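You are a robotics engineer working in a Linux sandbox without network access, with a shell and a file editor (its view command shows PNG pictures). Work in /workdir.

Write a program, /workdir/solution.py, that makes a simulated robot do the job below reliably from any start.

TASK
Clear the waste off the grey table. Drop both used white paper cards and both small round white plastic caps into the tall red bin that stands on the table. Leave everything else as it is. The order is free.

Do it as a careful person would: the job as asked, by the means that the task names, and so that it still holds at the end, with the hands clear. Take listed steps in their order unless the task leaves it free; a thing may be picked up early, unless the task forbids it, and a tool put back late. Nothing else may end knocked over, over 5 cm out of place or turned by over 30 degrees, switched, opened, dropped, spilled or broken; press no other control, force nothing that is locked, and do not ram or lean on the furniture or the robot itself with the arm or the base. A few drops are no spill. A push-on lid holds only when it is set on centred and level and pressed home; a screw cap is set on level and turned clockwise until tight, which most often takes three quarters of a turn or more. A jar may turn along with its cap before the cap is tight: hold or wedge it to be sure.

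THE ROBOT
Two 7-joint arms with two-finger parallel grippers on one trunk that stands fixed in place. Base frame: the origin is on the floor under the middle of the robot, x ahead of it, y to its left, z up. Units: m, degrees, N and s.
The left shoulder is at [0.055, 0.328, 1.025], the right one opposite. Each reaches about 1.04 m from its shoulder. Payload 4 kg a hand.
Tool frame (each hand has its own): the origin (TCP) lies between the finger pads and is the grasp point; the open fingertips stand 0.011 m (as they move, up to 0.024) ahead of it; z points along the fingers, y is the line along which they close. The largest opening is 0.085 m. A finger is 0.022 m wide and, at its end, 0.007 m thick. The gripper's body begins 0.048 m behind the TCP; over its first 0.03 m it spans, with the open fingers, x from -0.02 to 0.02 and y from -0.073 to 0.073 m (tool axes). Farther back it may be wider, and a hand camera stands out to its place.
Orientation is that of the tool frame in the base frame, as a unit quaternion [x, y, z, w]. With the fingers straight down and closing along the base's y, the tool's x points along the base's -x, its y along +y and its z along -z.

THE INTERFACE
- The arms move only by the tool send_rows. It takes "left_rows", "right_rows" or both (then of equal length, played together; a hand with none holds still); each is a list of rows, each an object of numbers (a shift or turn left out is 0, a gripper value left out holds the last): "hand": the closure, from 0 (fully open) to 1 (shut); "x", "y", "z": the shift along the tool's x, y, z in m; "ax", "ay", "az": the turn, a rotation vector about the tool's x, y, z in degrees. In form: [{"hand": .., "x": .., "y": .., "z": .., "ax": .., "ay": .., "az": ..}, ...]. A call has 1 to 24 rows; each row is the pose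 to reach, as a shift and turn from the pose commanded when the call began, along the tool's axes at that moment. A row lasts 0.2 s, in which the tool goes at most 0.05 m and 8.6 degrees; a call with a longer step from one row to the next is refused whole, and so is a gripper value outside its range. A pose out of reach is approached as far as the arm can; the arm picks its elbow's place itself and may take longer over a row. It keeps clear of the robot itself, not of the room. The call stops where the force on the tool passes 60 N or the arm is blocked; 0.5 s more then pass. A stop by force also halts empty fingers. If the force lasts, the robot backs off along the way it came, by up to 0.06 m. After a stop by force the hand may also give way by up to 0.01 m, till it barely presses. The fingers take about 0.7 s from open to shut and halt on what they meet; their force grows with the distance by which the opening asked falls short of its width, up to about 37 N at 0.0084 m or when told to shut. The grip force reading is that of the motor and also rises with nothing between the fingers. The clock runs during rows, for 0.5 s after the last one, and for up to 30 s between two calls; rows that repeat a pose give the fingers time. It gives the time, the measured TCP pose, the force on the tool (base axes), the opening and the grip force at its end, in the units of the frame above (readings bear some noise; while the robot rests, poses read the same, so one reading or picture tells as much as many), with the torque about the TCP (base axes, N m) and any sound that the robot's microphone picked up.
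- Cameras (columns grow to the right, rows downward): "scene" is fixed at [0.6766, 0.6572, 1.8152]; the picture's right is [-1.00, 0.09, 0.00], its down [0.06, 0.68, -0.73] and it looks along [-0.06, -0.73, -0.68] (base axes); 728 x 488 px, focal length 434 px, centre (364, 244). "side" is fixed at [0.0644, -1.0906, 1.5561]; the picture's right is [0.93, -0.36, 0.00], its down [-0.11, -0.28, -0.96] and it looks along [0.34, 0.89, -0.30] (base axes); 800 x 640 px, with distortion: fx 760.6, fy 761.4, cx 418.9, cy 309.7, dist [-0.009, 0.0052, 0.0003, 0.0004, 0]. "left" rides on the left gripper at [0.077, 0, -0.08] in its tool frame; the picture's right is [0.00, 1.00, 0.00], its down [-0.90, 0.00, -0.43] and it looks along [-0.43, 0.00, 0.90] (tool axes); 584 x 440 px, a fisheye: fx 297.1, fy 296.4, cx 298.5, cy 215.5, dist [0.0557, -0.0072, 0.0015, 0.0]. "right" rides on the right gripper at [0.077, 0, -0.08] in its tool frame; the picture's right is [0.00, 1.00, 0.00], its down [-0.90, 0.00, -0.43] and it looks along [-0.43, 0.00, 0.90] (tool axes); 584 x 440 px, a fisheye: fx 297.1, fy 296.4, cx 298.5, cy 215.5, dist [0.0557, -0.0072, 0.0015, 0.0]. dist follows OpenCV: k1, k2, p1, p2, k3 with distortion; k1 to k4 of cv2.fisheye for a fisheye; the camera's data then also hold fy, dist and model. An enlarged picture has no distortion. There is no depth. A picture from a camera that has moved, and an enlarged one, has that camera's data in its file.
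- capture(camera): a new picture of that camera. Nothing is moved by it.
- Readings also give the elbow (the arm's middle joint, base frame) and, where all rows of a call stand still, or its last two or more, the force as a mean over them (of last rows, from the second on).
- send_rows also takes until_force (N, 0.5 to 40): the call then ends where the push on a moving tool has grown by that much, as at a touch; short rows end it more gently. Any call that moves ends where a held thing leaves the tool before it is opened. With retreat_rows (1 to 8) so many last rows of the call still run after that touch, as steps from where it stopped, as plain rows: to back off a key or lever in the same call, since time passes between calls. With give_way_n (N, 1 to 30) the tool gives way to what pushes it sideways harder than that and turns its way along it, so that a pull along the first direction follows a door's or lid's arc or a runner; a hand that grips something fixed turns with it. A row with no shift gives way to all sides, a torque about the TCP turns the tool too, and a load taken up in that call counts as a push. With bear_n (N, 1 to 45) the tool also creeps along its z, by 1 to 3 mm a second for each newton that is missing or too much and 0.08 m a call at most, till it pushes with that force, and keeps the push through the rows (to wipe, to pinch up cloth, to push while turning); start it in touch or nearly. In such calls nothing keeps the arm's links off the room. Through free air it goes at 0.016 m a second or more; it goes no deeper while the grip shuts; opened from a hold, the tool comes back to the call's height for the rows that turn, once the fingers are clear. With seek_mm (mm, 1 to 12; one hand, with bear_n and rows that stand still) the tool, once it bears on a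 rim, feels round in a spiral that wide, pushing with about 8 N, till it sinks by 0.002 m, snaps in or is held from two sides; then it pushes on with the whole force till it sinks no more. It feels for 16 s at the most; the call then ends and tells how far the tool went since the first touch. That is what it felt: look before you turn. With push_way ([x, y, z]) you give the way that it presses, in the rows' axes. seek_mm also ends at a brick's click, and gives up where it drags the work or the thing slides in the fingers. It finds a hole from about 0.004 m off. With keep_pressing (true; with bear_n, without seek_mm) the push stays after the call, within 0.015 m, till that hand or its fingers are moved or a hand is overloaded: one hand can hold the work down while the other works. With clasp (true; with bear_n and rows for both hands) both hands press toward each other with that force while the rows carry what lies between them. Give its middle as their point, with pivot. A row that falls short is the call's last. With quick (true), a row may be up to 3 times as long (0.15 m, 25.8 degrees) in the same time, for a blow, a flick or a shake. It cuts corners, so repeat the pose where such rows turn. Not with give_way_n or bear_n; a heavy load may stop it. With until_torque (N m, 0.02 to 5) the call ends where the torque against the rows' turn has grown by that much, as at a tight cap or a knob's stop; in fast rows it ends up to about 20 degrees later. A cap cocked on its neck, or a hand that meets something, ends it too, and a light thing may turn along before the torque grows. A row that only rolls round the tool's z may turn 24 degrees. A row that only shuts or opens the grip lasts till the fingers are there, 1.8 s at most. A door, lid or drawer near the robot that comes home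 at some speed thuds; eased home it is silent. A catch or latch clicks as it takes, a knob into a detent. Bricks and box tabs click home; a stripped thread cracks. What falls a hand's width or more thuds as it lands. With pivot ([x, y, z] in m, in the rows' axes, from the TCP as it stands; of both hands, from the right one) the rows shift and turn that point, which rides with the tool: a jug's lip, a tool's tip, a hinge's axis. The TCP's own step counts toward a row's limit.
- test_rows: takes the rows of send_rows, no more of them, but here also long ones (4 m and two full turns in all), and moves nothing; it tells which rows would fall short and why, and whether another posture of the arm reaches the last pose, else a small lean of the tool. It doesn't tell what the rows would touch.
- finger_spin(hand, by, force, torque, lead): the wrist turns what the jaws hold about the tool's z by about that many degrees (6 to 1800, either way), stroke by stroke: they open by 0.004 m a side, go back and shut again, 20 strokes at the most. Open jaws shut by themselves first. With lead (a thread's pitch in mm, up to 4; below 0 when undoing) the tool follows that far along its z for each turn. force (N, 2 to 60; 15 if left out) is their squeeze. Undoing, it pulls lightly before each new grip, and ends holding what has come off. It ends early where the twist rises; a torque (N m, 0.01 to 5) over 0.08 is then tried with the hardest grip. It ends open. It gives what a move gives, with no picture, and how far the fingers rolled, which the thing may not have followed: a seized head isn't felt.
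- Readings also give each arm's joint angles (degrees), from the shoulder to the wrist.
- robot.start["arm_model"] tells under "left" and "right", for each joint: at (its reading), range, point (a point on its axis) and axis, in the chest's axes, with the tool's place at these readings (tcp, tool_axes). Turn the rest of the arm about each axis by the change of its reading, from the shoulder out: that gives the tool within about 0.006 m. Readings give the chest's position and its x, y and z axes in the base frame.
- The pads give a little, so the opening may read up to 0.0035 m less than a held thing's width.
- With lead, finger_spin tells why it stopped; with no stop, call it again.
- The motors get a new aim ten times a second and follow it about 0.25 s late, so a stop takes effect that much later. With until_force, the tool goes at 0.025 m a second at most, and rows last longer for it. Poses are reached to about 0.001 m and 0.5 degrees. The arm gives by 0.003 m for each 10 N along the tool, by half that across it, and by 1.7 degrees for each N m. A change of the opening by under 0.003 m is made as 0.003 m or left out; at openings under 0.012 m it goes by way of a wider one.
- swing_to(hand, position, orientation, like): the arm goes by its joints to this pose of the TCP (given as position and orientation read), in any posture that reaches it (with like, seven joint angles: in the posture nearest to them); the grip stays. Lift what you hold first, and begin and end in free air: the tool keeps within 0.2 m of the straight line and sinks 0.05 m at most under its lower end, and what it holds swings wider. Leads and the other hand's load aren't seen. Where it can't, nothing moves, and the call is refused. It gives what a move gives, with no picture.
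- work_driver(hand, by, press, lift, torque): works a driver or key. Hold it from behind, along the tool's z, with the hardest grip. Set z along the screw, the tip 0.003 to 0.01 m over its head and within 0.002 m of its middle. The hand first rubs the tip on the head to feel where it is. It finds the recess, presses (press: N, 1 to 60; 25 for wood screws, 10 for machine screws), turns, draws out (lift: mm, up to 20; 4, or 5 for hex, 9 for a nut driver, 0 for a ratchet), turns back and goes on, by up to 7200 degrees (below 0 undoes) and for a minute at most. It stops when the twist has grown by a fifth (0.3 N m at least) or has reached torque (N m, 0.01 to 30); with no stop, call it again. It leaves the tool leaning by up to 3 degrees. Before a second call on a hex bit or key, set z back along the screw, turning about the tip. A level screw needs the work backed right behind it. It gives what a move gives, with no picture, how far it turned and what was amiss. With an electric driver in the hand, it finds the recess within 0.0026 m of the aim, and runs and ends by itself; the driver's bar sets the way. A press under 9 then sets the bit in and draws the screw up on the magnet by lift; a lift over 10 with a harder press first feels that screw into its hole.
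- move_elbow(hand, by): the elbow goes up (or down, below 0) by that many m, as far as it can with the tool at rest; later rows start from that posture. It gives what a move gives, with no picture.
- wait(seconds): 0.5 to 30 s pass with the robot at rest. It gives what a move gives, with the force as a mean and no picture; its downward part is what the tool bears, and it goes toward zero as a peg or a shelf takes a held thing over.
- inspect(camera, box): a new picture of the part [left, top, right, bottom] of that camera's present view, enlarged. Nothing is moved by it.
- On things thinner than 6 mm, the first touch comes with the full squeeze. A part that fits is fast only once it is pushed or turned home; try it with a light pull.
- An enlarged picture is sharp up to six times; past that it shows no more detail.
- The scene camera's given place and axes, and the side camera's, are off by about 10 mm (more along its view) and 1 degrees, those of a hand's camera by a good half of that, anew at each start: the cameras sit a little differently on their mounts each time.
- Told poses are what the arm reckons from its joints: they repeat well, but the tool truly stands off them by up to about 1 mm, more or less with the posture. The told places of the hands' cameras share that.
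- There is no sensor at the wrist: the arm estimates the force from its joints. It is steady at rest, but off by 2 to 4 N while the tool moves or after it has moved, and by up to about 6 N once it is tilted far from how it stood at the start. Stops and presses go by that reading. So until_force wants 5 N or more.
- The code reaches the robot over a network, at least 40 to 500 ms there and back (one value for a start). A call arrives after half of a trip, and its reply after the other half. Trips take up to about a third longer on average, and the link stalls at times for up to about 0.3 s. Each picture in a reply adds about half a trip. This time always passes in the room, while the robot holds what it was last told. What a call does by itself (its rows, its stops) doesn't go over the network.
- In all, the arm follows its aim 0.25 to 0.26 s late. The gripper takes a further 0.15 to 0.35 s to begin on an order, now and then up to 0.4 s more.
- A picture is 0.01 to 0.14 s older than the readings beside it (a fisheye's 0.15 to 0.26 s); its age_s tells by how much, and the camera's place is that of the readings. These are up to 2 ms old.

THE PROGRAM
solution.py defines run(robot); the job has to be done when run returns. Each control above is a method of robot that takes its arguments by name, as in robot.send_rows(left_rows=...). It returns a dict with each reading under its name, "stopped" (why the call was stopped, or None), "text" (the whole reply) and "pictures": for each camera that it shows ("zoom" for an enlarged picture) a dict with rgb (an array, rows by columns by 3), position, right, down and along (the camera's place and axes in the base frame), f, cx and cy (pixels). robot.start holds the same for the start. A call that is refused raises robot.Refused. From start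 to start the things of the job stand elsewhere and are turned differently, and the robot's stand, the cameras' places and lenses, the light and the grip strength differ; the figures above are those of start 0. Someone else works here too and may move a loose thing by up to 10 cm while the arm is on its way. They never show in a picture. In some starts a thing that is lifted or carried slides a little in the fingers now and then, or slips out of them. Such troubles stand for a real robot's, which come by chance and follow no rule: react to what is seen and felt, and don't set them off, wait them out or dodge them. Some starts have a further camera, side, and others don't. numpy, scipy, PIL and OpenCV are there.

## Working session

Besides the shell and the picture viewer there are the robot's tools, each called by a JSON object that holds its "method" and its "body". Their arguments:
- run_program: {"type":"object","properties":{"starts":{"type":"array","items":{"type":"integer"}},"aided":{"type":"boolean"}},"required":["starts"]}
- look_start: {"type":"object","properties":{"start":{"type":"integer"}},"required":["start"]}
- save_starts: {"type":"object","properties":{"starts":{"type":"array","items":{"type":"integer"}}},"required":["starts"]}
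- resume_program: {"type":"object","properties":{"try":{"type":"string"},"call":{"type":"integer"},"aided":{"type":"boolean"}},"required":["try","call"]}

Start 0 reads:
time: 0.0
left_position: [0.3729, 0.3352, 1.1295]
left_orientation: [0.0, 1.0, -0.003, 0.0]
left_contact_force: [0.0, 0.0, 0.0]
left_torque: [0.0, 0.0, 0.0]
left_opening: 0.0853
left_grip_force: 0.1
left_joint angles: [-106.6, -14.5, -83.4, 89.8, -14.6, 92.0, -157.0]
left_elbow: [0.081, 0.2199, 1.4309]
right_position: [0.3732, -0.3352, 1.1291]
right_orientation: [0.0, 1.0, -0.001, -0.001]
right_contact_force: [0.0, 0.0, 0.0]
right_torque: [0.0, 0.0, 0.0]
right_opening: 0.0853
right_grip_force: 0.0
right_joint angles: [-109.7, -22.1, -76.3, 89.9, -21.4, 95.2, -147.6]
right_elbow: [0.106, -0.1719, 1.4119]
chest position: [0.0, -0.0001, 1.0249]
chest axes: [[1.0, 0.0, 0.0], [0.0, 1.0, 0.0], [0.0, 0.0, 1.0]]
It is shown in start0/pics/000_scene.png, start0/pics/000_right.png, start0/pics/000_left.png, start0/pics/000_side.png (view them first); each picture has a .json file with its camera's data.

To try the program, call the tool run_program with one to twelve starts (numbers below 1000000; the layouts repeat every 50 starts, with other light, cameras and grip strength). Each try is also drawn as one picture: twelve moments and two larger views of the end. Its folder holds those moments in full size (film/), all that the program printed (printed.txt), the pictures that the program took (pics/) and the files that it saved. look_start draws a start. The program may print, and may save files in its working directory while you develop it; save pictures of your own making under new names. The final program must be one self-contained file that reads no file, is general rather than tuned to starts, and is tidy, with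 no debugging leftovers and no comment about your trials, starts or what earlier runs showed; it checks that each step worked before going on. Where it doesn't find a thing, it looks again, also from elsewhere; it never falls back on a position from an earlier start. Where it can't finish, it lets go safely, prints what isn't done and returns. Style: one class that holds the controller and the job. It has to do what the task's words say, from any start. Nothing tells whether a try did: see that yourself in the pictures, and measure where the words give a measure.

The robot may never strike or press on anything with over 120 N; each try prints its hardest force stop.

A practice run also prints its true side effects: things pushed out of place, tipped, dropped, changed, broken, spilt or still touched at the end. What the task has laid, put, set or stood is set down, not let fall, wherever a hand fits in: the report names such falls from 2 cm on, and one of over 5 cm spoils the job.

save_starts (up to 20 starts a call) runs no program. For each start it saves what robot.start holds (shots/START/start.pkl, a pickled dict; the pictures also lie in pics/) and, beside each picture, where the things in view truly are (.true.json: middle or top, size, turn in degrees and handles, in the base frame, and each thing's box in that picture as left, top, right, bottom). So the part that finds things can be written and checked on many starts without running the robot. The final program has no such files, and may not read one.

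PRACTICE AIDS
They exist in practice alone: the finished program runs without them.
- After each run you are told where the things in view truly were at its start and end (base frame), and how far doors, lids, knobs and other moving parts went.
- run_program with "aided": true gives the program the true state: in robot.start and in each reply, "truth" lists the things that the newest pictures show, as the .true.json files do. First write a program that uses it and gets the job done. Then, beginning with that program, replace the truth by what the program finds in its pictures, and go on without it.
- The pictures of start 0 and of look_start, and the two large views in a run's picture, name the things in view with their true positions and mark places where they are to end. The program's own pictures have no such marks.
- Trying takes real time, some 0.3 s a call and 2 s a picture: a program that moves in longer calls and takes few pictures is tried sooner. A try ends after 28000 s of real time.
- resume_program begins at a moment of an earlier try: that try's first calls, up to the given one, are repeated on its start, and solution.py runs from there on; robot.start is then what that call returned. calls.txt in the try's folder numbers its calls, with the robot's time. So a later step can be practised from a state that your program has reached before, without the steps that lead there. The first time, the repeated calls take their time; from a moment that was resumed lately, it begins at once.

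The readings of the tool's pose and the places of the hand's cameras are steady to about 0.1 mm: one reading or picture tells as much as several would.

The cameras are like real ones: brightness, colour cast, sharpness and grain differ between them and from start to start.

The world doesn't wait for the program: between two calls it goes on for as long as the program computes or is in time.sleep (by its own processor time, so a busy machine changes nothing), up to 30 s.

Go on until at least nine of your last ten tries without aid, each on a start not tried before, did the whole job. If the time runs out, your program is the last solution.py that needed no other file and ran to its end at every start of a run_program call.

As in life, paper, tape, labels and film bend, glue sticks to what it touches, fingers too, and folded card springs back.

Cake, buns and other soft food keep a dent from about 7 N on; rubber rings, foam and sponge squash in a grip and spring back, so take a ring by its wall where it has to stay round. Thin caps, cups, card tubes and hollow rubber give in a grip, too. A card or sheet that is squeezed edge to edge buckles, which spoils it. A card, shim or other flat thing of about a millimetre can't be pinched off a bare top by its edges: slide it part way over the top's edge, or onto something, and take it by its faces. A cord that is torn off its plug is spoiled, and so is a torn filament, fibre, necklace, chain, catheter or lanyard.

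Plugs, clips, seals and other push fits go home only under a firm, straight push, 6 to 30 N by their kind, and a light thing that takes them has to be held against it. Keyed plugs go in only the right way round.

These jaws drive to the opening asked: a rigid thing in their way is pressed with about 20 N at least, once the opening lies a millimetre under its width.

```bash
cd /workdir; ls -laR . | head -50; for f in start0/pics/*.json; do echo $f; cat $f; echo; done; python3 -c "import cv2, scipy, numpy; print(cv2.__version__, scipy.__version__, numpy.__version__)"; nproc; free -g
```

```text
.:
total 16
drwxr-xr-x  4 agent agent 4096 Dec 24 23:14 .
drwxr-xr-x 22 root  root  4096 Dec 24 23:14 ..
drwxr-xr-x  2 agent agent 4096 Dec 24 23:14 pics
drwxr-xr-x  3 agent agent 4096 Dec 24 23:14 start0

./pics:
total 8
drwxr-xr-x 2 agent agent 4096 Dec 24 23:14 .
drwxr-xr-x 4 agent agent 4096 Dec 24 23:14 ..

./start0:
total 12
drwxr-xr-x 3 agent agent 4096 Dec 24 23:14 .
drwxr-xr-x 4 agent agent 4096 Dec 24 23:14 ..
drwxr-xr-x 2 agent agent 4096 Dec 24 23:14 pics

./start0/pics:
total 1860
drwxr-xr-x 2 agent agent   4096 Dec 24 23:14 .
drwxr-xr-x 3 agent agent   4096 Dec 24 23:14 ..
-rw-r--r-- 1 agent agent    268 Jan  1  1970 000_left.json
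-rw-r--r-- 1 agent agent 286524 Jan  1  1970 000_left.png
-rw-r--r-- 1 agent agent    270 Jan  1  1970 000_right.json
-rw-r--r-- 1 agent agent 333272 Jan  1  1970 000_right.png
-rw-r--r-- 1 agent agent    195 Jan  1  1970 000_scene.json
-rw-r--r-- 1 agent agent 594415 Jan  1  1970 000_scene.png
-rw-r--r-- 1 agent agent    275 Jan  1  1970 000_side.json
-rw-r--r-- 1 agent agent 659394 Jan  1  1970 000_side.png
start0/pics/000_left.json
{"position": [0.2969, 0.3344, 1.21], "right": [-0.0005, 1.0, -0.0056], "down": [0.9031, 0.0029, 0.4294], "along": [0.4294, -0.0049, -0.9031], "f": 297.1, "cx": 298.5, "cy": 215.5, "fy": 296.4, "dist": [0.0557, -0.0072, 0.0015, 0.0], "model": "fisheye", "age_s": 0.168}
start0/pics/000_right.json
{"position": [0.2964, -0.3358, 1.2086], "right": [-0.0009, 1.0, -0.0029], "down": [0.9034, 0.002, 0.4288], "along": [0.4288, -0.0023, -0.9034], "f": 297.1, "cx": 298.5, "cy": 215.5, "fy": 296.4, "dist": [0.0557, -0.0072, 0.0015, 0.0], "model": "fisheye", "age_s": 0.214}
start0/pics/000_scene.json
{"position": [0.6766, 0.6572, 1.8152], "right": [-0.9961, 0.0883, 0.0], "down": [0.06, 0.6765, -0.734], "along": [-0.0648, -0.7311, -0.6792], "f": 433.7, "cx": 364.0, "cy": 244.0, "age_s": 0.038}
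start0/pics/000_side.json
{"position": [0.0644, -1.0906, 1.5561], "right": [0.9332, -0.3593, 0.0], "down": [-0.1065, -0.2766, -0.9551], "along": [0.3432, 0.8913, -0.2964], "f": 760.6, "cx": 418.9, "cy": 309.7, "fy": 761.4, "dist": [-0.009, 0.0052, 0.0003, 0.0004, 0], "model": "radial", "age_s": 0.02}
4.12.0 1.16.1 2.3.5
2
               total        used        free      shared  buff/cache   available
Mem:               3           0           3           0           0           3
Swap:              0           0           0
```

View /workdir/start0/pics/000_scene.png

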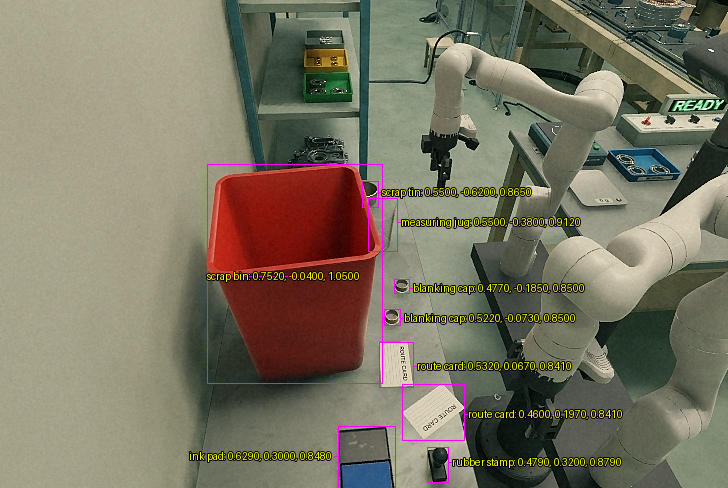

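View /workdir/start0/pics/000_side.png

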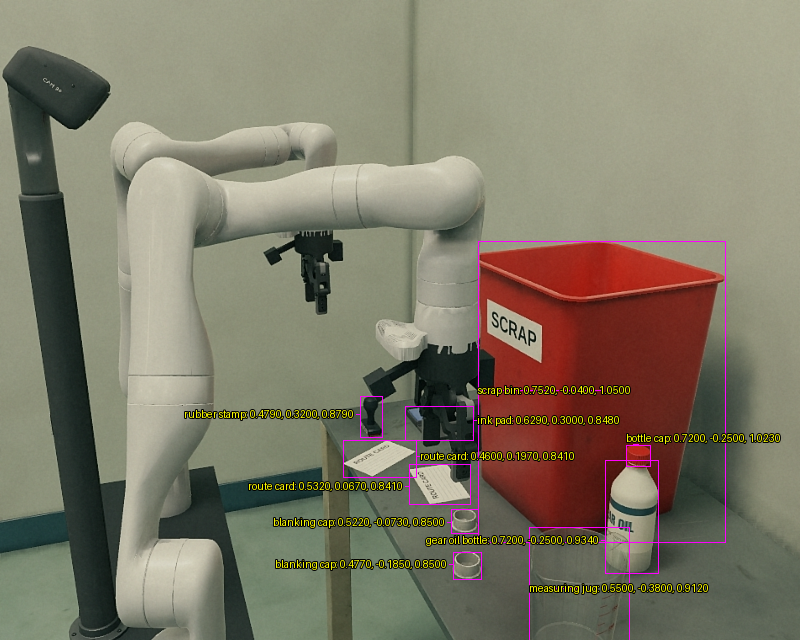

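View /workdir/start0/pics/000_left.png

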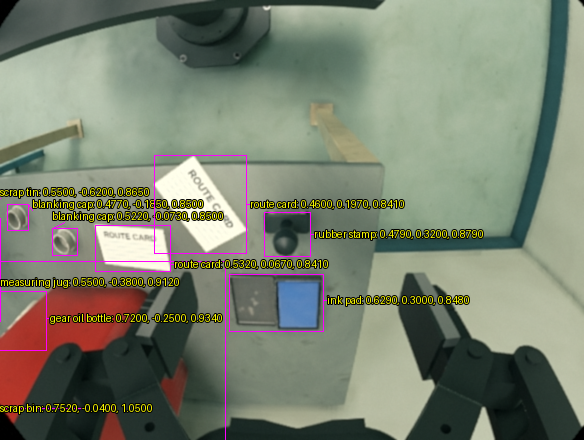

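View /workdir/start0/pics/000_right.png

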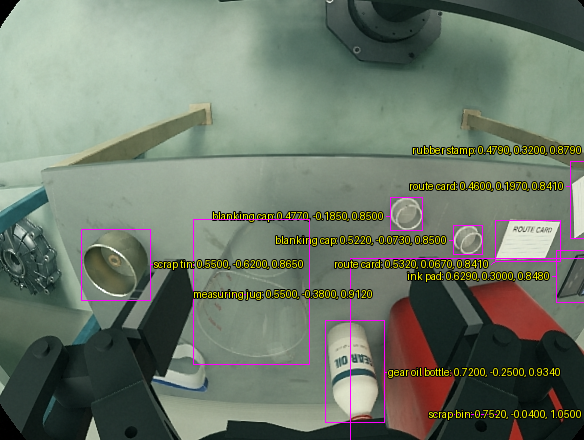

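{"method": "save_starts", "body": {"starts": [0,1,2,3,4,5,6,7,8,9,10,11,12,13,14,15,16,17,18,19]}}

```text
shots/0: start.pkl, pics/000_scene.true.json, pics/000_right.true.json, pics/000_left.true.json, pics/000_side.true.json
shots/1: start.pkl, pics/000_scene.true.json, pics/000_right.true.json, pics/000_left.true.json, pics/000_side.true.json
shots/2: start.pkl, pics/000_scene.true.json, pics/000_right.true.json, pics/000_left.true.json, pics/000_side.true.json
shots/3: start.pkl, pics/000_scene.true.json, pics/000_right.true.json, pics/000_left.true.json, pics/000_side.true.json
shots/4: start.pkl, pics/000_scene.true.json, pics/000_right.true.json, pics/000_left.true.json, pics/000_side.true.json
shots/5: start.pkl, pics/000_scene.true.json, pics/000_right.true.json, pics/000_left.true.json, pics/000_side.true.json
shots/6: start.pkl, pics/000_scene.true.json, pics/000_right.true.json, pics/000_left.true.json, pics/000_side.true.json
shots/7: start.pkl, pics/000_scene.true.json, pics/000_right.true.json, pics/000_left.true.json, pics/000_side.true.json
shots/8: start.pkl, pics/000_scene.true.json, pics/000_right.true.json, pics/000_left.true.json, pics/000_side.true.json
shots/9: start.pkl, pics/000_scene.true.json, pics/000_right.true.json, pics/000_left.true.json, pics/000_side.true.json
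shots/10: start.pkl, pics/000_scene.true.json, pics/000_right.true.json, pics/000_left.true.json, pics/000_side.true.json
shots/11: start.pkl, pics/000_scene.true.json, pics/000_right.true.json, pics/000_left.true.json, pics/000_side.true.json
shots/12: start.pkl, pics/000_scene.true.json, pics/000_right.true.json, pics/000_left.true.json, pics/000_side.true.json
shots/13: start.pkl, pics/000_scene.true.json, pics/000_right.true.json, pics/000_left.true.json, pics/000_side.true.json
shots/14: start.pkl, pics/000_scene.true.json, pics/000_right.true.json, pics/000_left.true.json, pics/000_side.true.json
shots/15: start.pkl, pics/000_scene.true.json, pics/000_right.true.json, pics/000_left.true.json, pics/000_side.true.json
shots/16: start.pkl, pics/000_scene.true.json, pics/000_right.true.json, pics/000_left.true.json, pics/000_side.true.json
shots/17: start.pkl, pics/000_scene.true.json, pics/000_right.true.json, pics/000_left.true.json, pics/000_side.true.json
shots/18: start.pkl, pics/000_scene.true.json, pics/000_right.true.json, pics/000_left.true.json, pics/000_side.true.json
shots/19: start.pkl, pics/000_scene.true.json, pics/000_right.true.json, pics/000_left.true.json, pics/000_side.true.json
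```

```bash
cd /workdir; ls shots/0 shots/0/pics; cat shots/0/pics/000_scene.true.json; echo; python3 -c "
import pickle
s=pickle.load(open('shots/0/start.pkl','rb'))
for k,v in s.items():
    if k=='pictures':
        for c,p in v.items(): print(c,{a:(b if a!='rgb' else b.shape) for a,b in p.items()})
    else: print(k,':',v)
"
```

```text
shots/0:
pics
start.pkl

shots/0/pics:
000_left.json
000_left.png
000_left.true.json
000_right.json
000_right.png
000_right.true.json
000_scene.json
000_scene.png
000_scene.true.json
000_side.json
000_side.png
000_side.true.json
{"time_s": 0.0, "things": [{"name": "blanking cap", "centre": [0.522, -0.073, 0.85], "size": [0.044, 0.043, 0.02], "yaw": 92.0, "tilt": 0, "foot_top_z": [0.84, 0.86], "box": [384, 309, 400, 325]}, {"name": "scrap bin", "centre": [0.752, -0.04, 1.05], "size": [0.3, 0.3, 0.42], "yaw": -85.0, "tilt": 0, "foot_top_z": [0.84, 1.26], "box": [207, 164, 382, 383]}, {"name": "blanking cap", "centre": [0.477, -0.185, 0.85], "size": [0.044, 0.043, 0.02], "yaw": 50.0, "tilt": 0, "foot_top_z": [0.84, 0.86], "box": [394, 279, 409, 293]}, {"name": "route card", "centre": [0.46, 0.197, 0.841], "size": [0.127, 0.076, 0.002], "yaw": 31.0, "tilt": 0, "foot_top_z": [0.84, 0.842], "box": [402, 384, 464, 440]}, {"name": "route card", "centre": [0.532, 0.067, 0.841], "size": [0.127, 0.076, 0.002], "yaw": 87.0, "tilt": 0, "foot_top_z": [0.84, 0.842], "box": [379, 342, 413, 387]}, {"name": "rubber stamp", "centre": [0.479, 0.32, 0.879], "size": [0.062, 0.032, 0.078], "yaw": -90.0, "tilt": 0, "foot_top_z": [0.84, 0.918], "handles": [[0.479, 0.32, 0.901]], "box": [427, 447, 448, 482]}, {"name": "measuring jug", "centre": [0.55, -0.38, 0.912], "size": [0.173, 0.12, 0.145], "yaw": 20.0, "tilt": 0, "foot_top_z": [0.84, 0.985], "handles":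 [[0.626, -0.353, 0.92]], "box": [368, 198, 397, 251]}, {"name": "bottle cap", "centre": [0.72, -0.25, 1.023], "size": [0.034, 0.034, 0.016], "yaw": -90.0, "tilt": 0, "foot_top_z": [1.015, 1.031]}, {"name": "ink pad", "centre": [0.629, 0.3, 0.848], "size": [0.11, 0.144, 0.016], "yaw": -180.0, "tilt": 0, "foot_top_z": [0.84, 0.856], "box": [338, 426, 395, 488]}, {"name": "gear oil bottle", "centre": [0.72, -0.25, 0.934], "size": [0.068, 0.068, 0.188], "yaw": -90.0, "tilt": 0, "foot_top_z": [0.84, 1.028]}, {"name": "scrap tin", "centre": [0.55, -0.62, 0.865], "size": [0.096, 0.094, 0.05], "yaw": 180.0, "tilt": 0, "foot_top_z": [0.84, 0.89], "box": [362, 181, 378, 207]}]}
stopped : None
text : time: 0.0
left_position: [0.3729, 0.3352, 1.1295]
left_orientation: [0.0, 1.0, -0.003, 0.0]
left_contact_force: [0.0, 0.0, 0.0]
left_torque: [0.0, 0.0, 0.0]
left_opening: 0.0853
left_grip_force: 0.1
left_joint angles: [-106.6, -14.5, -83.4, 89.8, -14.6, 92.0, -157.0]
left_elbow: [0.081, 0.2199, 1.4309]
right_position: [0.3732, -0.3352, 1.1291]
right_orientation: [0.0, 1.0, -0.001, -0.001]
right_contact_force: [0.0, 0.0, 0.0]
right_torque: [0.0, 0.0, 0.0]
right_opening: 0.0853
right_grip_force: 0.0
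right_joint angles: [-109.7, -22.1, -76.3, 89.9, -21.4, 95.2, -147.6]
right_elbow: [0.106, -0.1719, 1.4119]
chest position: [0.0, -0.0001, 1.0249]
chest axes: [[1.0, 0.0, 0.0], [0.0, 1.0, 0.0], [0.0, 0.0, 1.0]]
time : 0.0
left_position : [0.3729, 0.3352, 1.1295]
left_orientation : [0.0, 1.0, -0.003, 0.0]
left_contact_force : [0.0, 0.0, 0.0]
left_torque : [0.0, 0.0, 0.0]
left_opening : 0.0853
left_grip_force : 0.1
left_joint angles : [-106.6, -14.5, -83.4, 89.8, -14.6, 92.0, -157.0]
left_elbow : [0.081, 0.2199, 1.4309]
right_position : [0.3732, -0.3352, 1.1291]
right_orientation : [0.0, 1.0, -0.001, -0.001]
right_contact_force : [0.0, 0.0, 0.0]
right_torque : [0.0, 0.0, 0.0]
right_opening : 0.0853
right_grip_force : 0.0
right_joint angles : [-109.7, -22.1, -76.3, 89.9, -21.4, 95.2, -147.6]
right_elbow : [0.106, -0.1719, 1.4119]
chest position : [0.0, -0.0001, 1.0249]
chest axes : [[1.0, 0.0, 0.0], [0.0, 1.0, 0.0], [0.0, 0.0, 1.0]]
scene {'position': array([0.6766, 0.6572, 1.8152]), 'right': array([-0.9961,  0.0883,  0.    ]), 'down': array([ 0.06  ,  0.6765, -0.734 ]), 'along': array([-0.0648, -0.7311, -0.6792]), 'f': 433.7, 'cx': 364.0, 'cy': 244.0, 'age_s': 0.038, 'rgb': (488, 728, 3)}
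right {'position': array([ 0.2964, -0.3358,  1.2086]), 'right': array([-9.0e-04,  1.0e+00, -2.9e-03]), 'down': array([0.9034, 0.002 , 0.4288]), 'along': array([ 0.4288, -0.0023, -0.9034]), 'f': 297.1, 'cx': 298.5, 'cy': 215.5, 'fy': 296.4, 'dist': array([ 0.0557, -0.0072,  0.0015,  0.    ]), 'model': 'fisheye', 'age_s': 0.214, 'rgb': (440, 584, 3)}
left {'position': array([0.2969, 0.3344, 1.21  ]), 'right': array([-5.0e-04,  1.0e+00, -5.6e-03]), 'down': array([0.9031, 0.0029, 0.4294]), 'along': array([ 0.4294, -0.0049, -0.9031]), 'f': 297.1, 'cx': 298.5, 'cy': 215.5, 'fy': 296.4, 'dist': array([ 0.0557, -0.0072,  0.0015,  0.    ]), 'model': 'fisheye', 'age_s': 0.168, 'rgb': (440, 584, 3)}
side {'position': array([ 0.0644, -1.0906,  1.5561]), 'right': array([ 0.9332, -0.3593,  0.    ]), 'down': array([-0.1065, -0.2766, -0.9551]), 'along': array([ 0.3432,  0.8913, -0.2964]), 'f': 760.6, 'cx': 418.9, 'cy': 309.7, 'fy': 761.4, 'dist': array([-0.009 ,  0.0052,  0.0003,  0.0004,  0.    ]), 'model': 'radial', 'age_s': 0.02, 'rgb': (640, 800, 3)}
arm_model : {'left': {'at': [-106.65, -14.48, -83.43, 89.8, -14.63, 91.96, -157.04], 'range': [[-175.0, 175.0], [-126.0, 126.0], [-175.0, 175.0], [2.0, 145.0], [-175.0, 175.0], [-117.0, 117.0], [-175.0, 175.0]], 'point': [[0.06, 0.33, -0.1284], [0.0549, 0.3285, 0.0], [0.0638, 0.2762, 0.2037], [0.0813, 0.2201, 0.4058], [0.2756, 0.2957, 0.4109], [0.3732, 0.3369, 0.4143], [0.3732, 0.3359, 0.2468]], 'axis': [[0.0, 0.0, -1.0], [-0.9581, -0.2865, 0.0], [0.0717, -0.2396, 0.9682], [-0.3852, 0.8888, 0.2485], [0.9203, 0.3899, 0.0319], [-0.39, 0.9208, -0.0041], [-0.0004, -0.0046, -1.0]], 'slides': [False, False, False, False, False, False, False], 'tcp': [0.3731, 0.3353, 0.1048], 'tool_axes': [[-1.0, 0.0002, 0.0004], [0.0002, 1.0, -0.0046], [-0.0004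, -0.0046, -1.0]]}, 'right': {'at': [-109.7, -22.1, -76.32, 89.87, -21.41, 95.21, -147.63], 'range': [[-175.0, 175.0], [-126.0, 126.0], [-175.0, 175.0], [2.0, 145.0], [-175.0, 175.0], [-117.0, 117.0], [-175.0, 175.0]], 'point': [[0.06, -0.33, -0.1284], [0.0549, -0.3282, 0.0], [0.0756, -0.2515, 0.1949], [0.1056, -0.1721, 0.3875], [0.2843, -0.2783, 0.4042], [0.3735, -0.3347, 0.4138], [0.3735, -0.3348, 0.2464]], 'axis': [[0.0, 0.0, 1.0], [0.9415, -0.3371, 0.0], [-0.1268, -0.3541, -0.9266], [0.5261, 0.7679, -0.3655], [-0.8412, 0.533, -0.0911], [0.5354, 0.8446, -0.0021], [0.001, 0.0019, 1.0]], 'slides': [False, False, False, False, False, False, False], 'tcp': [0.3733, -0.3351, 0.1043], 'tool_axes': [[-1.0, 0.0, 0.001], [0.0, 1.0, -0.0019], [-0.001, -0.0019, -1.0]]}}
```

{"method": "save_starts", "body": {"starts": [20,21,22,23,24,25,26,27,28,29]}}

```text
shots/20: start.pkl, pics/000_scene.true.json, pics/000_right.true.json, pics/000_left.true.json, pics/000_side.true.json
shots/21: start.pkl, pics/000_scene.true.json, pics/000_right.true.json, pics/000_left.true.json, pics/000_side.true.json
shots/22: start.pkl, pics/000_scene.true.json, pics/000_right.true.json, pics/000_left.true.json, pics/000_side.true.json
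shots/23: start.pkl, pics/000_scene.true.json, pics/000_right.true.json, pics/000_left.true.json, pics/000_side.true.json
shots/24: start.pkl, pics/000_scene.true.json, pics/000_right.true.json, pics/000_left.true.json, pics/000_side.true.json
shots/25: start.pkl, pics/000_scene.true.json, pics/000_right.true.json, pics/000_left.true.json, pics/000_side.true.json
shots/26: start.pkl, pics/000_scene.true.json, pics/000_right.true.json, pics/000_left.true.json, pics/000_side.true.json
shots/27: start.pkl, pics/000_scene.true.json, pics/000_right.true.json, pics/000_left.true.json, pics/000_side.true.json
shots/28: start.pkl, pics/000_scene.true.json, pics/000_right.true.json, pics/000_left.true.json, pics/000_side.true.json
shots/29: start.pkl, pics/000_scene.true.json, pics/000_right.true.json, pics/000_left.true.json, pics/000_side.true.json
```

```bash
cd /workdir; cat > dev_util.py <<'E'
import pickle, json, glob, numpy as np
def load(s):
    st=pickle.load(open(f'/workdir/shots/{s}/start.pkl','rb'))
    th={}
    for f in glob.glob(f'/workdir/shots/{s}/pics/*.true.json'):
        for t in json.load(open(f))['things']:
            th[(t['name'],tuple(t['centre']))]=t
    return st,list(th.values())
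E
python3 -c "
from dev_util import *
for s in range(30):
    st,th=load(s)
    print(s, list(st['pictures']), st['left_position'], st['right_position'], st['chest position'], st['pictures']['scene']['position'])
    for t in sorted(th,key=lambda t:t['name']):
        print('     ',t['name'],t['centre'],t['size'],t['yaw'],t['tilt'])
" > /tmp/all.txt; head -80 /tmp/all.txt; grep -v '^ ' /tmp/all.txt
```

```text
0 ['scene', 'right', 'left', 'side'] [0.3729, 0.3352, 1.1295] [0.3732, -0.3352, 1.1291] [0.0, -0.0001, 1.0249] [0.6766 0.6572 1.8152]
      blanking cap [0.522, -0.073, 0.85] [0.044, 0.043, 0.02] 92.0 0
      blanking cap [0.477, -0.185, 0.85] [0.044, 0.043, 0.02] 50.0 0
      bottle cap [0.72, -0.25, 1.023] [0.034, 0.034, 0.016] -90.0 0
      gear oil bottle [0.72, -0.25, 0.934] [0.068, 0.068, 0.188] -90.0 0
      ink pad [0.629, 0.3, 0.848] [0.11, 0.144, 0.016] -180.0 0
      measuring jug [0.55, -0.38, 0.912] [0.173, 0.12, 0.145] 20.0 0
      route card [0.46, 0.197, 0.841] [0.127, 0.076, 0.002] 31.0 0
      route card [0.532, 0.067, 0.841] [0.127, 0.076, 0.002] 87.0 0
      rubber stamp [0.479, 0.32, 0.879] [0.062, 0.032, 0.078] -90.0 0
      scrap bin [0.752, -0.04, 1.05] [0.3, 0.3, 0.42] -85.0 0
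      scrap tin [0.55, -0.62, 0.865] [0.096, 0.094, 0.05] 180.0 0
1 ['scene', 'right', 'left', 'side'] [0.3736, 0.3356, 1.1296] [0.3734, -0.3356, 1.1296] [0.0002, -0.0002, 1.0249] [ 0.7961 -0.743   1.7559]
      blanking cap [0.545, -0.151, 0.85] [0.044, 0.043, 0.02] 119.0 0
      blanking cap [0.854, -0.23, 0.85] [0.044, 0.043, 0.02] -24.0 0
      bottle cap [0.77, -0.25, 1.023] [0.034, 0.034, 0.016] -90.0 0
      ink pad [0.711, 0.3, 0.848] [0.11, 0.144, 0.016] -180.0 0
      measuring jug [0.6, -0.38, 0.912] [0.173, 0.12, 0.145] 20.0 0
      route card [0.496, 0.156, 0.841] [0.127, 0.076, 0.002] 2.0 0
      route card [0.531, -0.01, 0.841] [0.127, 0.076, 0.002] -86.0 0
      rubber stamp [0.561, 0.32, 0.879] [0.062, 0.032, 0.078] -90.0 0
      scrap bin [0.761, 0.007, 1.05] [0.3, 0.3, 0.42] -92.0 0
2 ['scene', 'right', 'left', 'side'] [0.3731, 0.3355, 1.1292] [0.3737, -0.3351, 1.1292] [0.0, -0.0001, 1.0248] [ 0.786  -1.0554  1.9258]
      blanking cap [0.426, -0.142, 0.85] [0.044, 0.043, 0.02] 138.0 0
      blanking cap [0.484, -0.289, 0.85] [0.044, 0.043, 0.02] 10.0 0
      bottle cap [0.72, -0.35, 1.023] [0.034, 0.034, 0.016] -90.0 0
      gear oil bottle [0.72, -0.35, 0.934] [0.068, 0.068, 0.188] -90.0 0
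      ink pad [0.7, 0.238, 0.848] [0.11, 0.144, 0.016] -180.0 0
      measuring jug [0.55, -0.48, 0.912] [0.173, 0.12, 0.145] 20.0 0
      route card [0.448, 0.137, 0.841] [0.127, 0.076, 0.002] 121.0 0
      route card [0.572, -0.271, 0.841] [0.127, 0.076, 0.002] -94.0 0
      rubber stamp [0.55, 0.258, 0.879] [0.062, 0.032, 0.078] -90.0 0
      scrap bin [0.799, -0.102, 1.05] [0.3, 0.3, 0.42] 86.0 0
3 ['scene', 'right', 'left', 'side'] [0.3733, 0.3355, 1.1293] [0.3737, -0.3353, 1.1293] [-0.0, -0.0001, 1.0248] [ 0.6784 -0.6282  1.8663]
      blanking cap [0.519, -0.248, 0.85] [0.044, 0.043, 0.02] -54.0 0
      blanking cap [0.62, -0.266, 0.85] [0.044, 0.043, 0.02] -22.0 0
      bottle cap [0.77, -0.3, 1.023] [0.034, 0.034, 0.016] -90.0 0
      ink pad [0.71, 0.25, 0.848] [0.11, 0.144, 0.016] -180.0 0
      measuring jug [0.6, -0.43, 0.912] [0.173, 0.12, 0.145] 20.0 0
      route card [0.53, 0.1, 0.841] [0.127, 0.076, 0.002] -90.0 0
      route card [0.53, -0.06, 0.841] [0.127, 0.076, 0.002] -86.0 0
      rubber stamp [0.56, 0.27, 0.879] [0.062, 0.032, 0.078] -90.0 0
      scrap bin [0.799, -0.044, 1.05] [0.3, 0.3, 0.42] 82.0 0
4 ['scene', 'right', 'left', 'side'] [0.3734, 0.3353, 1.1293] [0.1737, -0.6582, 1.129] [-0.0001, -0.0001, 1.0249] [0.986  0.2155 2.001 ]
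      blanking cap [0.231, -0.644, 0.85] [0.044, 0.043, 0.02] 134.0 0
      blanking cap [0.31, -0.733, 0.85] [0.044, 0.043, 0.02] -121.0 0
      bottle cap [0.368, -0.792, 1.023] [0.034, 0.034, 0.016] -135.0 0
      gear oil bottle [0.368, -0.792, 0.934] [0.068, 0.068, 0.188] -135.0 0
      measuring jug [0.156, -0.764, 0.912] [0.173, 0.12, 0.145] -25.0 0
      route card [0.449, -0.375, 0.841] [0.127, 0.076, 0.002] -104.0 0
      route card [0.327, -0.518, 0.841] [0.127, 0.076, 0.002] -144.0 0
      rusty washer [0.005, -0.928, 0.845] [0.024, 0.021, 0.003] 135.0 0
      rusty washer [-0.028, -0.919, 0.845] [0.024, 0.021, 0.003] 135.0 0
      scrap bin [0.556, -0.697, 1.05] [0.3, 0.3, 0.42] 44.0 0
      scrap tin [-0.014, -0.933, 0.865] [0.096, 0.094, 0.05] 135.0 0
5 ['scene', 'right', 'left', 'side'] [0.3744, 0.3356, 1.1293] [0.3733, -0.3353, 1.1294] [-0.0001, -0.0001, 1.0248] [ 0.1589 -0.9135  2.0653]
      blanking cap [0.361, -0.675, 0.85] [0.044, 0.043, 0.02] -84.0 0
      blanking cap [0.25, -0.653, 0.85] [0.044, 0.043, 0.02] -75.0 0
      route card [0.438, -0.373, 0.841] [0.127, 0.076, 0.002] -134.0 0
      route card [0.303, -0.482, 0.841] [0.127, 0.076, 0.002] 26.0 0
      rubber stamp [0.622, -0.24, 0.879] [0.062, 0.032, 0.078] -135.0 0
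      scrap bin [0.599, -0.616, 1.05] [0.3, 0.3, 0.42] 43.0 0
6 ['scene', 'right', 'left', 'side'] [0.3736, 0.3358, 1.1295] [0.3737, -0.3353, 1.1297] [-0.0001, 0.0, 1.0248] [ 0.4051 -1.1676  1.8788]
      blanking cap [0.586, -0.263, 0.85] [0.044, 0.043, 0.02] 62.0 0
      blanking cap [0.783, -0.388, 0.85] [0.044, 0.043, 0.02] -165.0 0
      bottle cap [0.77, -0.3, 1.023] [0.034, 0.034, 0.016] -90.0 0
      measuring jug [0.6, -0.43, 0.912] [0.173, 0.12, 0.145] 20.0 0
      route card [0.522, 0.15, 0.841] [0.127, 0.076, 0.002] -94.0 0
      route card [0.508, -0.033, 0.841] [0.127, 0.076, 0.002] 92.0 0
      rubber stamp [0.569, 0.27, 0.879] [0.062, 0.032, 0.078] -90.0 0
      scrap bin [0.775, -0.033, 1.05] [0.3, 0.3, 0.42] 80.0 0
7 ['scene', 'right', 'left', 'side'] [0.3734, 0.3355, 1.1295] [0.3739, -0.3354, 1.1293] [-0.0, 0.0001, 1.0246] [ 0.6247 -0.6188  1.8332]
      blanking cap [0.547, -0.153, 0.85] [0.044, 0.043, 0.02] 178.0 0
      blanking cap [0.806, -0.14, 0.85] [0.044, 0.043, 0.02] 4.0 0
      bottle cap [0.77, -0.3, 1.023] [0.034, 0.034, 0.016] -90.0 0
      measuring jug [0.6, -0.43, 0.912] [0.173, 0.12, 0.145] 20.0 0
      route card [0.559, 0.152, 0.841] [0.127, 0.076, 0.002] -125.0 0
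      route card [0.607, 0.005, 0.841] [0.127, 0.076, 0.002] 77.0 0
      rubber stamp [0.6, 0.361, 0.879] [0.062, 0.032, 0.078] -90.0 0
      scrap bin [0.832, 0.08, 1.05] [0.3, 0.3, 0.42] -87.0 0
0 ['scene', 'right', 'left', 'side'] [0.3729, 0.3352, 1.1295] [0.3732, -0.3352, 1.1291] [0.0, -0.0001, 1.0249] [0.6766 0.6572 1.8152]
1 ['scene', 'right', 'left', 'side'] [0.3736, 0.3356, 1.1296] [0.3734, -0.3356, 1.1296] [0.0002, -0.0002, 1.0249] [ 0.7961 -0.743   1.7559]
2 ['scene', 'right', 'left', 'side'] [0.3731, 0.3355, 1.1292] [0.3737, -0.3351, 1.1292] [0.0, -0.0001, 1.0248] [ 0.786  -1.0554  1.9258]
3 ['scene', 'right', 'left', 'side'] [0.3733, 0.3355, 1.1293] [0.3737, -0.3353, 1.1293] [-0.0, -0.0001, 1.0248] [ 0.6784 -0.6282  1.8663]
4 ['scene', 'right', 'left', 'side'] [0.3734, 0.3353, 1.1293] [0.1737, -0.6582, 1.129] [-0.0001, -0.0001, 1.0249] [0.986  0.2155 2.001 ]
5 ['scene', 'right', 'left', 'side'] [0.3744, 0.3356, 1.1293] [0.3733, -0.3353, 1.1294] [-0.0001, -0.0001, 1.0248] [ 0.1589 -0.9135  2.0653]
6 ['scene', 'right', 'left', 'side'] [0.3736, 0.3358, 1.1295] [0.3737, -0.3353, 1.1297] [-0.0001, 0.0, 1.0248] [ 0.4051 -1.1676  1.8788]
7 ['scene', 'right', 'left', 'side'] [0.3734, 0.3355, 1.1295] [0.3739, -0.3354, 1.1293] [-0.0, 0.0001, 1.0246] [ 0.6247 -0.6188  1.8332]
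8 ['scene', 'right', 'left', 'side'] [0.3737, 0.3357, 1.129] [0.3734, -0.3346, 1.129] [-0.0001, -0.0, 1.0246] [-0.1401 -1.405   1.9469]
9 ['scene', 'right', 'left', 'side'] [0.3737, 0.3352, 1.1294] [0.1734, -0.658, 1.1292] [0.0002, 0.0001, 1.0248] [0.9799 0.0421 2.0738]
10 ['scene', 'right', 'left', 'side'] [0.3736, 0.3356, 1.1297] [0.3739, -0.3352, 1.1294] [-0.0001, 0.0001, 1.0248] [ 0.9087 -0.5304  1.9519]
11 ['scene', 'right', 'left', 'side'] [0.3731, 0.3352, 1.129] [0.1738, -0.6585, 1.1294] [0.0002, 0.0, 1.0247] [-0.4008 -0.8883  2.2452]
12 ['scene', 'right', 'left', 'side'] [0.3734, 0.3361, 1.1284] [0.1728, -0.6549, 1.1293] [-0.0, 0.0, 1.0248] [-0.138  -1.4888  1.9923]
13 ['scene', 'right', 'left', 'side'] [0.374, 0.3354, 1.1294] [0.1732, -0.6549, 1.1295] [0.0001, 0.0001, 1.0248] [ 0.1867 -1.105   1.9595]
14 ['scene', 'right', 'left', 'side'] [0.3734, 0.3361, 1.1295] [0.3741, -0.3352, 1.1293] [-0.0001, 0.0, 1.0249] [ 0.4056 -0.627   1.8723]
15 ['scene', 'right', 'left', 'side'] [0.3735, 0.3355, 1.1294] [0.3741, -0.3353, 1.1298] [0.0001, -0.0002, 1.025] [ 0.5823 -0.6691  1.8648]
16 ['scene', 'right', 'left', 'side'] [0.3732, 0.3354, 1.1292] [0.3736, -0.3352, 1.1295] [0.0001, -0.0, 1.0248] [0.4634 1.0926 1.8653]
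17 ['scene', 'right', 'left', 'side'] [0.3737, 0.3354, 1.1293] [0.374, -0.3357, 1.1295] [0.0, 0.0001, 1.0248] [ 0.7346 -0.5308  1.9141]
18 ['scene', 'right', 'left', 'side'] [0.373, 0.3351, 1.1295] [0.3738, -0.3355, 1.1289] [-0.0002, 0.0, 1.025] [ 0.789  -0.6568  1.8411]
19 ['scene', 'right', 'left', 'side'] [0.3736, 0.3354, 1.1293] [0.3737, -0.3353, 1.1295] [-0.0001, 0.0, 1.025] [ 0.5786 -0.7562  1.6245]
20 ['scene', 'right', 'left', 'side'] [0.3739, 0.3358, 1.1297] [0.1737, -0.6585, 1.129] [-0.0001, 0.0, 1.0248] [0.5394 0.5616 1.8737]
21 ['scene', 'right', 'left', 'side'] [0.3732, 0.3346, 1.1293] [0.1739, -0.6579, 1.1293] [0.0002, 0.0, 1.0247] [ 0.1201 -1.0043  2.1124]
22 ['scene', 'right', 'left', 'side'] [0.374, 0.3353, 1.1292] [0.1743, -0.6548, 1.1294] [0.0001, -0.0001, 1.0248] [0.9319 0.835  1.8967]
23 ['scene', 'right', 'left', 'side'] [0.3732, 0.3354, 1.1293] [0.3747, -0.3349, 1.1295] [0.0001, 0.0001, 1.0248] [ 0.5799 -0.7262  1.7642]
24 ['scene', 'right', 'left', 'side'] [0.3733, 0.3354, 1.1292] [0.3738, -0.3352, 1.1296] [-0.0, -0.0, 1.0248] [ 0.5761 -0.5479  1.953 ]
25 ['scene', 'right', 'left', 'side'] [0.3734, 0.3352, 1.1296] [0.3742, -0.3356, 1.1294] [-0.0, -0.0, 1.0248] [ 0.6474 -0.6788  1.835 ]
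26 ['scene', 'right', 'left', 'side'] [0.3734, 0.3357, 1.1294] [0.3736, -0.3352, 1.1296] [-0.0001, 0.0002, 1.0249] [ 0.5881 -0.7739  1.6929]
27 ['scene', 'right', 'left', 'side'] [0.3736, 0.3353, 1.1295] [0.3738, -0.3356, 1.1293] [0.0, 0.0001, 1.0246] [ 0.7895 -0.7779  1.7407]
28 ['scene', 'right', 'left', 'side'] [0.3734, 0.3355, 1.1294] [0.3737, -0.3356, 1.1294] [0.0, 0.0001, 1.0248] [0.6787 0.6502 1.8355]
29 ['scene', 'right', 'left', 'side'] [0.3731, 0.3357, 1.1295] [0.3733, -0.3354, 1.1292] [0.0001, 0.0001, 1.0248] [0.5611 0.5203 1.9416]
```

```bash
cd /workdir; for n in "scrap bin" "route card" "blanking cap"; do grep "$n" /tmp/all.txt | cut -c7-; done; grep '^ ' /tmp/all.txt | sed 's/\[.*//' | sort | uniq -c
```

```text
scrap bin [0.752, -0.04, 1.05] [0.3, 0.3, 0.42] -85.0 0
scrap bin [0.761, 0.007, 1.05] [0.3, 0.3, 0.42] -92.0 0
scrap bin [0.799, -0.102, 1.05] [0.3, 0.3, 0.42] 86.0 0
scrap bin [0.799, -0.044, 1.05] [0.3, 0.3, 0.42] 82.0 0
scrap bin [0.556, -0.697, 1.05] [0.3, 0.3, 0.42] 44.0 0
scrap bin [0.599, -0.616, 1.05] [0.3, 0.3, 0.42] 43.0 0
scrap bin [0.775, -0.033, 1.05] [0.3, 0.3, 0.42] 80.0 0
scrap bin [0.832, 0.08, 1.05] [0.3, 0.3, 0.42] -87.0 0
scrap bin [0.623, -0.655, 1.05] [0.3, 0.3, 0.42] -28.0 0
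scrap bin [0.556, -0.622, 1.05] [0.3, 0.3, 0.42] 40.0 0
scrap bin [0.868, 0.029, 1.05] [0.3, 0.3, 0.42] 14.0 0
scrap bin [0.564, -0.651, 1.05] [0.3, 0.3, 0.42] -44.0 0
scrap bin [0.501, -0.658, 1.05] [0.3, 0.3, 0.42] 135.0 0
scrap bin [0.651, -0.611, 1.05] [0.3, 0.3, 0.42] -141.0 0
scrap bin [0.703, -0.024, 1.05] [0.3, 0.3, 0.42] -92.0 0
scrap bin [0.77, -0.034, 1.05] [0.3, 0.3, 0.42] -180.0 0
scrap bin [0.794, 0.042, 1.05] [0.3, 0.3, 0.42] 6.0 0
scrap bin [0.832, -0.02, 1.05] [0.3, 0.3, 0.42] 179.0 0
scrap bin [0.855, -0.003, 1.05] [0.3, 0.3, 0.42] -176.0 0
scrap bin [0.636, 0.05, 1.05] [0.3, 0.3, 0.42] -180.0 0
scrap bin [0.689, -0.631, 1.05] [0.3, 0.3, 0.42] 135.0 0
scrap bin [0.6, -0.655, 1.05] [0.3, 0.3, 0.42] -136.0 0
scrap bin [0.547, -0.571, 1.05] [0.3, 0.3, 0.42] 50.0 0
scrap bin [0.85, 0.069, 1.05] [0.3, 0.3, 0.42] 81.0 0
scrap bin [0.72, 0.02, 1.05] [0.3, 0.3, 0.42] -180.0 0
scrap bin [0.77, 0.056, 1.05] [0.3, 0.3, 0.42] -180.0 0
scrap bin [0.72, 0.105, 1.05] [0.3, 0.3, 0.42] -180.0 0
scrap bin [0.816, 0.0, 1.05] [0.3, 0.3, 0.42] -180.0 0
scrap bin [0.87, -0.056, 1.05] [0.3, 0.3, 0.42] 92.0 0
scrap bin [0.803, 0.036, 1.05] [0.3, 0.3, 0.42] 177.0 0
route card [0.46, 0.197, 0.841] [0.127, 0.076, 0.002] 31.0 0
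route card [0.532, 0.067, 0.841] [0.127, 0.076, 0.002] 87.0 0
route card [0.496, 0.156, 0.841] [0.127, 0.076, 0.002] 2.0 0
route card [0.531, -0.01, 0.841] [0.127, 0.076, 0.002] -86.0 0
route card [0.448, 0.137, 0.841] [0.127, 0.076, 0.002] 121.0 0
route card [0.572, -0.271, 0.841] [0.127, 0.076, 0.002] -94.0 0
route card [0.53, 0.1, 0.841] [0.127, 0.076, 0.002] -90.0 0
route card [0.53, -0.06, 0.841] [0.127, 0.076, 0.002] -86.0 0
route card [0.449, -0.375, 0.841] [0.127, 0.076, 0.002] -104.0 0
route card [0.327, -0.518, 0.841] [0.127, 0.076, 0.002] -144.0 0
route card [0.438, -0.373, 0.841] [0.127, 0.076, 0.002] -134.0 0
route card [0.303, -0.482, 0.841] [0.127, 0.076, 0.002] 26.0 0
route card [0.522, 0.15, 0.841] [0.127, 0.076, 0.002] -94.0 0
route card [0.508, -0.033, 0.841] [0.127, 0.076, 0.002] 92.0 0
route card [0.559, 0.152, 0.841] [0.127, 0.076, 0.002] -125.0 0
route card [0.607, 0.005, 0.841] [0.127, 0.076, 0.002] 77.0 0
route card [0.553, -0.246, 0.841] [0.127, 0.076, 0.002] -64.0 0
route card [0.428, -0.411, 0.841] [0.127, 0.076, 0.002] -142.0 0
route card [0.436, -0.4, 0.841] [0.127, 0.076, 0.002] -48.0 0
route card [0.299, -0.49, 0.841] [0.127, 0.076, 0.002] -76.0 0
route card [0.484, 0.263, 0.841] [0.127, 0.076, 0.002] -91.0 0
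route card [0.519, 0.043, 0.841] [0.127, 0.076, 0.002] 133.0 0
route card [0.306, -0.443, 0.841] [0.127, 0.076, 0.002] -138.0 0
route card [0.296, -0.681, 0.841] [0.127, 0.076, 0.002] -56.0 0
route card [0.378, -0.451, 0.841] [0.127, 0.076, 0.002] -44.0 0
route card [0.271, -0.54, 0.841] [0.127, 0.076, 0.002] 120.0 0
route card [0.46, -0.295, 0.841] [0.127, 0.076, 0.002] 50.0 0
route card [0.38, -0.446, 0.841] [0.127, 0.076, 0.002] 39.0 0
route card [0.49, 0.1, 0.841] [0.127, 0.076, 0.002] -90.0 0
route card [0.49, -0.06, 0.841] [0.127, 0.076, 0.002] -86.0 0
route card [0.538, 0.082, 0.841] [0.127, 0.076, 0.002] 92.0 0
route card [0.507, -0.174, 0.841] [0.127, 0.076, 0.002] -43.0 0
route card [0.485, 0.25, 0.841] [0.127, 0.076, 0.002] 116.0 0
route card [0.545, -0.114, 0.841] [0.127, 0.076, 0.002] 66.0 0
route card [0.507, 0.175, 0.841] [0.127, 0.076, 0.002] -17.0 0
route card [0.579, 0.041, 0.841] [0.127, 0.076, 0.002] -164.0 0
route card [0.56, 0.125, 0.841] [0.127, 0.076, 0.002] 105.0 0
route card [0.569, -0.105, 0.841] [0.127, 0.076, 0.002] -34.0 0
route card [0.436, 0.15, 0.841] [0.127, 0.076, 0.002] -90.0 0
route card [0.436, -0.01, 0.841] [0.127, 0.076, 0.002] -86.0 0
route card [0.567, -0.38, 0.841] [0.127, 0.076, 0.002] -155.0 0
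route card [0.436, -0.336, 0.841] [0.127, 0.076, 0.002] -144.0 0
route card [0.494, -0.326, 0.841] [0.127, 0.076, 0.002] 104.0 0
route card [0.27, -0.574, 0.841] [0.127, 0.076, 0.002] 9.0 0
route card [0.473, -0.305, 0.841] [0.127, 0.076, 0.002] -161.0 0
route card [0.295, -0.496, 0.841] [0.127, 0.076, 0.002] 64.0 0
route card [0.53, 0.221, 0.841] [0.127, 0.076, 0.002] -136.0 0
route card [0.567, 0.054, 0.841] [0.127, 0.076, 0.002] 69.0 0
route card [0.438, 0.158, 0.841] [0.127, 0.076, 0.002] -80.0 0
route card [0.478, -0.053, 0.841] [0.127, 0.076, 0.002] -79.0 0
route card [0.514, 0.154, 0.841] [0.127, 0.076, 0.002] 77.0 0
route card [0.557, -0.045, 0.841] [0.127, 0.076, 0.002] 92.0 0
route card [0.45, 0.113, 0.841] [0.127, 0.076, 0.002] 173.0 0
route card [0.472, -0.009, 0.841] [0.127, 0.076, 0.002] -172.0 0
route card [0.58, 0.109, 0.841] [0.127, 0.076, 0.002] 106.0 0
route card [0.559, -0.062, 0.841] [0.127, 0.076, 0.002] -39.0 0
route card [0.605, 0.127, 0.841] [0.127, 0.076, 0.002] -48.0 0
route card [0.551, -0.036, 0.841] [0.127, 0.076, 0.002] 36.0 0
route card [0.508, 0.19, 0.841] [0.127, 0.076, 0.002] 58.0 0
route card [0.553, 0.063, 0.841] [0.127, 0.076, 0.002] 2.0 0
blanking cap [0.522, -0.073, 0.85] [0.044, 0.043, 0.02] 92.0 0
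blanking cap [0.477, -0.185, 0.85] [0.044, 0.043, 0.02] 50.0 0
blanking cap [0.545, -0.151, 0.85] [0.044, 0.043, 0.02] 119.0 0
blanking cap [0.854, -0.23, 0.85] [0.044, 0.043, 0.02] -24.0 0
blanking cap [0.426, -0.142, 0.85] [0.044, 0.043, 0.02] 138.0 0
blanking cap [0.484, -0.289, 0.85] [0.044, 0.043, 0.02] 10.0 0
blanking cap [0.519, -0.248, 0.85] [0.044, 0.043, 0.02] -54.0 0
blanking cap [0.62, -0.266, 0.85] [0.044, 0.043, 0.02] -22.0 0
blanking cap [0.231, -0.644, 0.85] [0.044, 0.043, 0.02] 134.0 0
blanking cap [0.31, -0.733, 0.85] [0.044, 0.043, 0.02] -121.0 0
blanking cap [0.361, -0.675, 0.85] [0.044, 0.043, 0.02] -84.0 0
blanking cap [0.25, -0.653, 0.85] [0.044, 0.043, 0.02] -75.0 0
blanking cap [0.586, -0.263, 0.85] [0.044, 0.043, 0.02] 62.0 0
blanking cap [0.783, -0.388, 0.85] [0.044, 0.043, 0.02] -165.0 0
blanking cap [0.547, -0.153, 0.85] [0.044, 0.043, 0.02] 178.0 0
blanking cap [0.806, -0.14, 0.85] [0.044, 0.043, 0.02] 4.0 0
blanking cap [0.359, -0.517, 0.85] [0.044, 0.043, 0.02] -16.0 0
blanking cap [0.45, -0.807, 0.85] [0.044, 0.043, 0.02] -136.0 0
blanking cap [0.23, -0.654, 0.85] [0.044, 0.043, 0.02] 100.0 0
blanking cap [0.187, -0.557, 0.85] [0.044, 0.043, 0.02] 84.0 0
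blanking cap [0.531, -0.156, 0.85] [0.044, 0.043, 0.02] 41.0 0
blanking cap [0.625, -0.164, 0.85] [0.044, 0.043, 0.02] 58.0 0
blanking cap [0.195, -0.625, 0.85] [0.044, 0.043, 0.02] 53.0 0
blanking cap [0.456, -0.82, 0.85] [0.044, 0.043, 0.02] 126.0 0
blanking cap [0.269, -0.768, 0.85] [0.044, 0.043, 0.02] -66.0 0
blanking cap [0.25, -0.891, 0.85] [0.044, 0.043, 0.02] 126.0 0
blanking cap [0.284, -0.642, 0.85] [0.044, 0.043, 0.02] 87.0 0
blanking cap [0.478, -0.783, 0.85] [0.044, 0.043, 0.02] 53.0 0
blanking cap [0.485, -0.287, 0.85] [0.044, 0.043, 0.02] 161.0 0
blanking cap [0.66, -0.251, 0.85] [0.044, 0.043, 0.02] -6.0 0
blanking cap [0.628, -0.23, 0.85] [0.044, 0.043, 0.02] -45.0 0
blanking cap [0.492, -0.303, 0.85] [0.044, 0.043, 0.02] -85.0 0
blanking cap [0.435, 0.014, 0.85] [0.044, 0.043, 0.02] 78.0 0
blanking cap [0.709, -0.437, 0.85] [0.044, 0.043, 0.02] 151.0 0
blanking cap [0.48, -0.077, 0.85] [0.044, 0.043, 0.02] 130.0 0
blanking cap [0.625, -0.193, 0.85] [0.044, 0.043, 0.02] 45.0 0
blanking cap [0.477, -0.254, 0.85] [0.044, 0.043, 0.02] 22.0 0
blanking cap [0.662, -0.298, 0.85] [0.044, 0.043, 0.02] -153.0 0
blanking cap [0.566, -0.144, 0.85] [0.044, 0.043, 0.02] 2.0 0
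blanking cap [0.422, -0.159, 0.85] [0.044, 0.043, 0.02] 132.0 0
blanking cap [0.447, -0.711, 0.85] [0.044, 0.043, 0.02] 113.0 0
blanking cap [0.322, -0.597, 0.85] [0.044, 0.043, 0.02] 38.0 0
blanking cap [0.276, -0.883, 0.85] [0.044, 0.043, 0.02] -57.0 0
blanking cap [0.236, -0.716, 0.85] [0.044, 0.043, 0.02] 28.0 0
blanking cap [0.213, -0.579, 0.85] [0.044, 0.043, 0.02] -66.0 0
blanking cap [0.31, -0.659, 0.85] [0.044, 0.043, 0.02] 16.0 0
blanking cap [0.595, -0.081, 0.85] [0.044, 0.043, 0.02] 115.0 0
blanking cap [0.785, -0.191, 0.85] [0.044, 0.043, 0.02] 7.0 0
blanking cap [0.718, -0.194, 0.85] [0.044, 0.043, 0.02] -10.0 0
blanking cap [0.439, -0.281, 0.85] [0.044, 0.043, 0.02] -77.0 0
blanking cap [0.48, -0.025, 0.85] [0.044, 0.043, 0.02] 174.0 0
blanking cap [0.853, -0.155, 0.85] [0.044, 0.043, 0.02] -63.0 0
blanking cap [0.526, -0.102, 0.85] [0.044, 0.043, 0.02] 16.0 0
blanking cap [0.811, -0.11, 0.85] [0.044, 0.043, 0.02] 116.0 0
blanking cap [0.617, -0.171, 0.85] [0.044, 0.043, 0.02] 171.0 0
blanking cap [0.928, -0.221, 0.85] [0.044, 0.043, 0.02] 37.0 0
blanking cap [0.643, -0.255, 0.85] [0.044, 0.043, 0.02] 149.0 0
blanking cap [0.513, -0.23, 0.85] [0.044, 0.043, 0.02] -3.0 0
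blanking cap [0.481, -0.089, 0.85] [0.044, 0.043, 0.02] 153.0 0
blanking cap [0.628, -0.258, 0.85] [0.044, 0.043, 0.02] 135.0 0
     60       blanking cap 
     28       bottle cap 
     14       gear oil bottle 
      8       ink pad 
     28       measuring jug 
     60       route card 
     22       rubber stamp 
     14       rusty washer 
     30       scrap bin 
     10       scrap tin 
```

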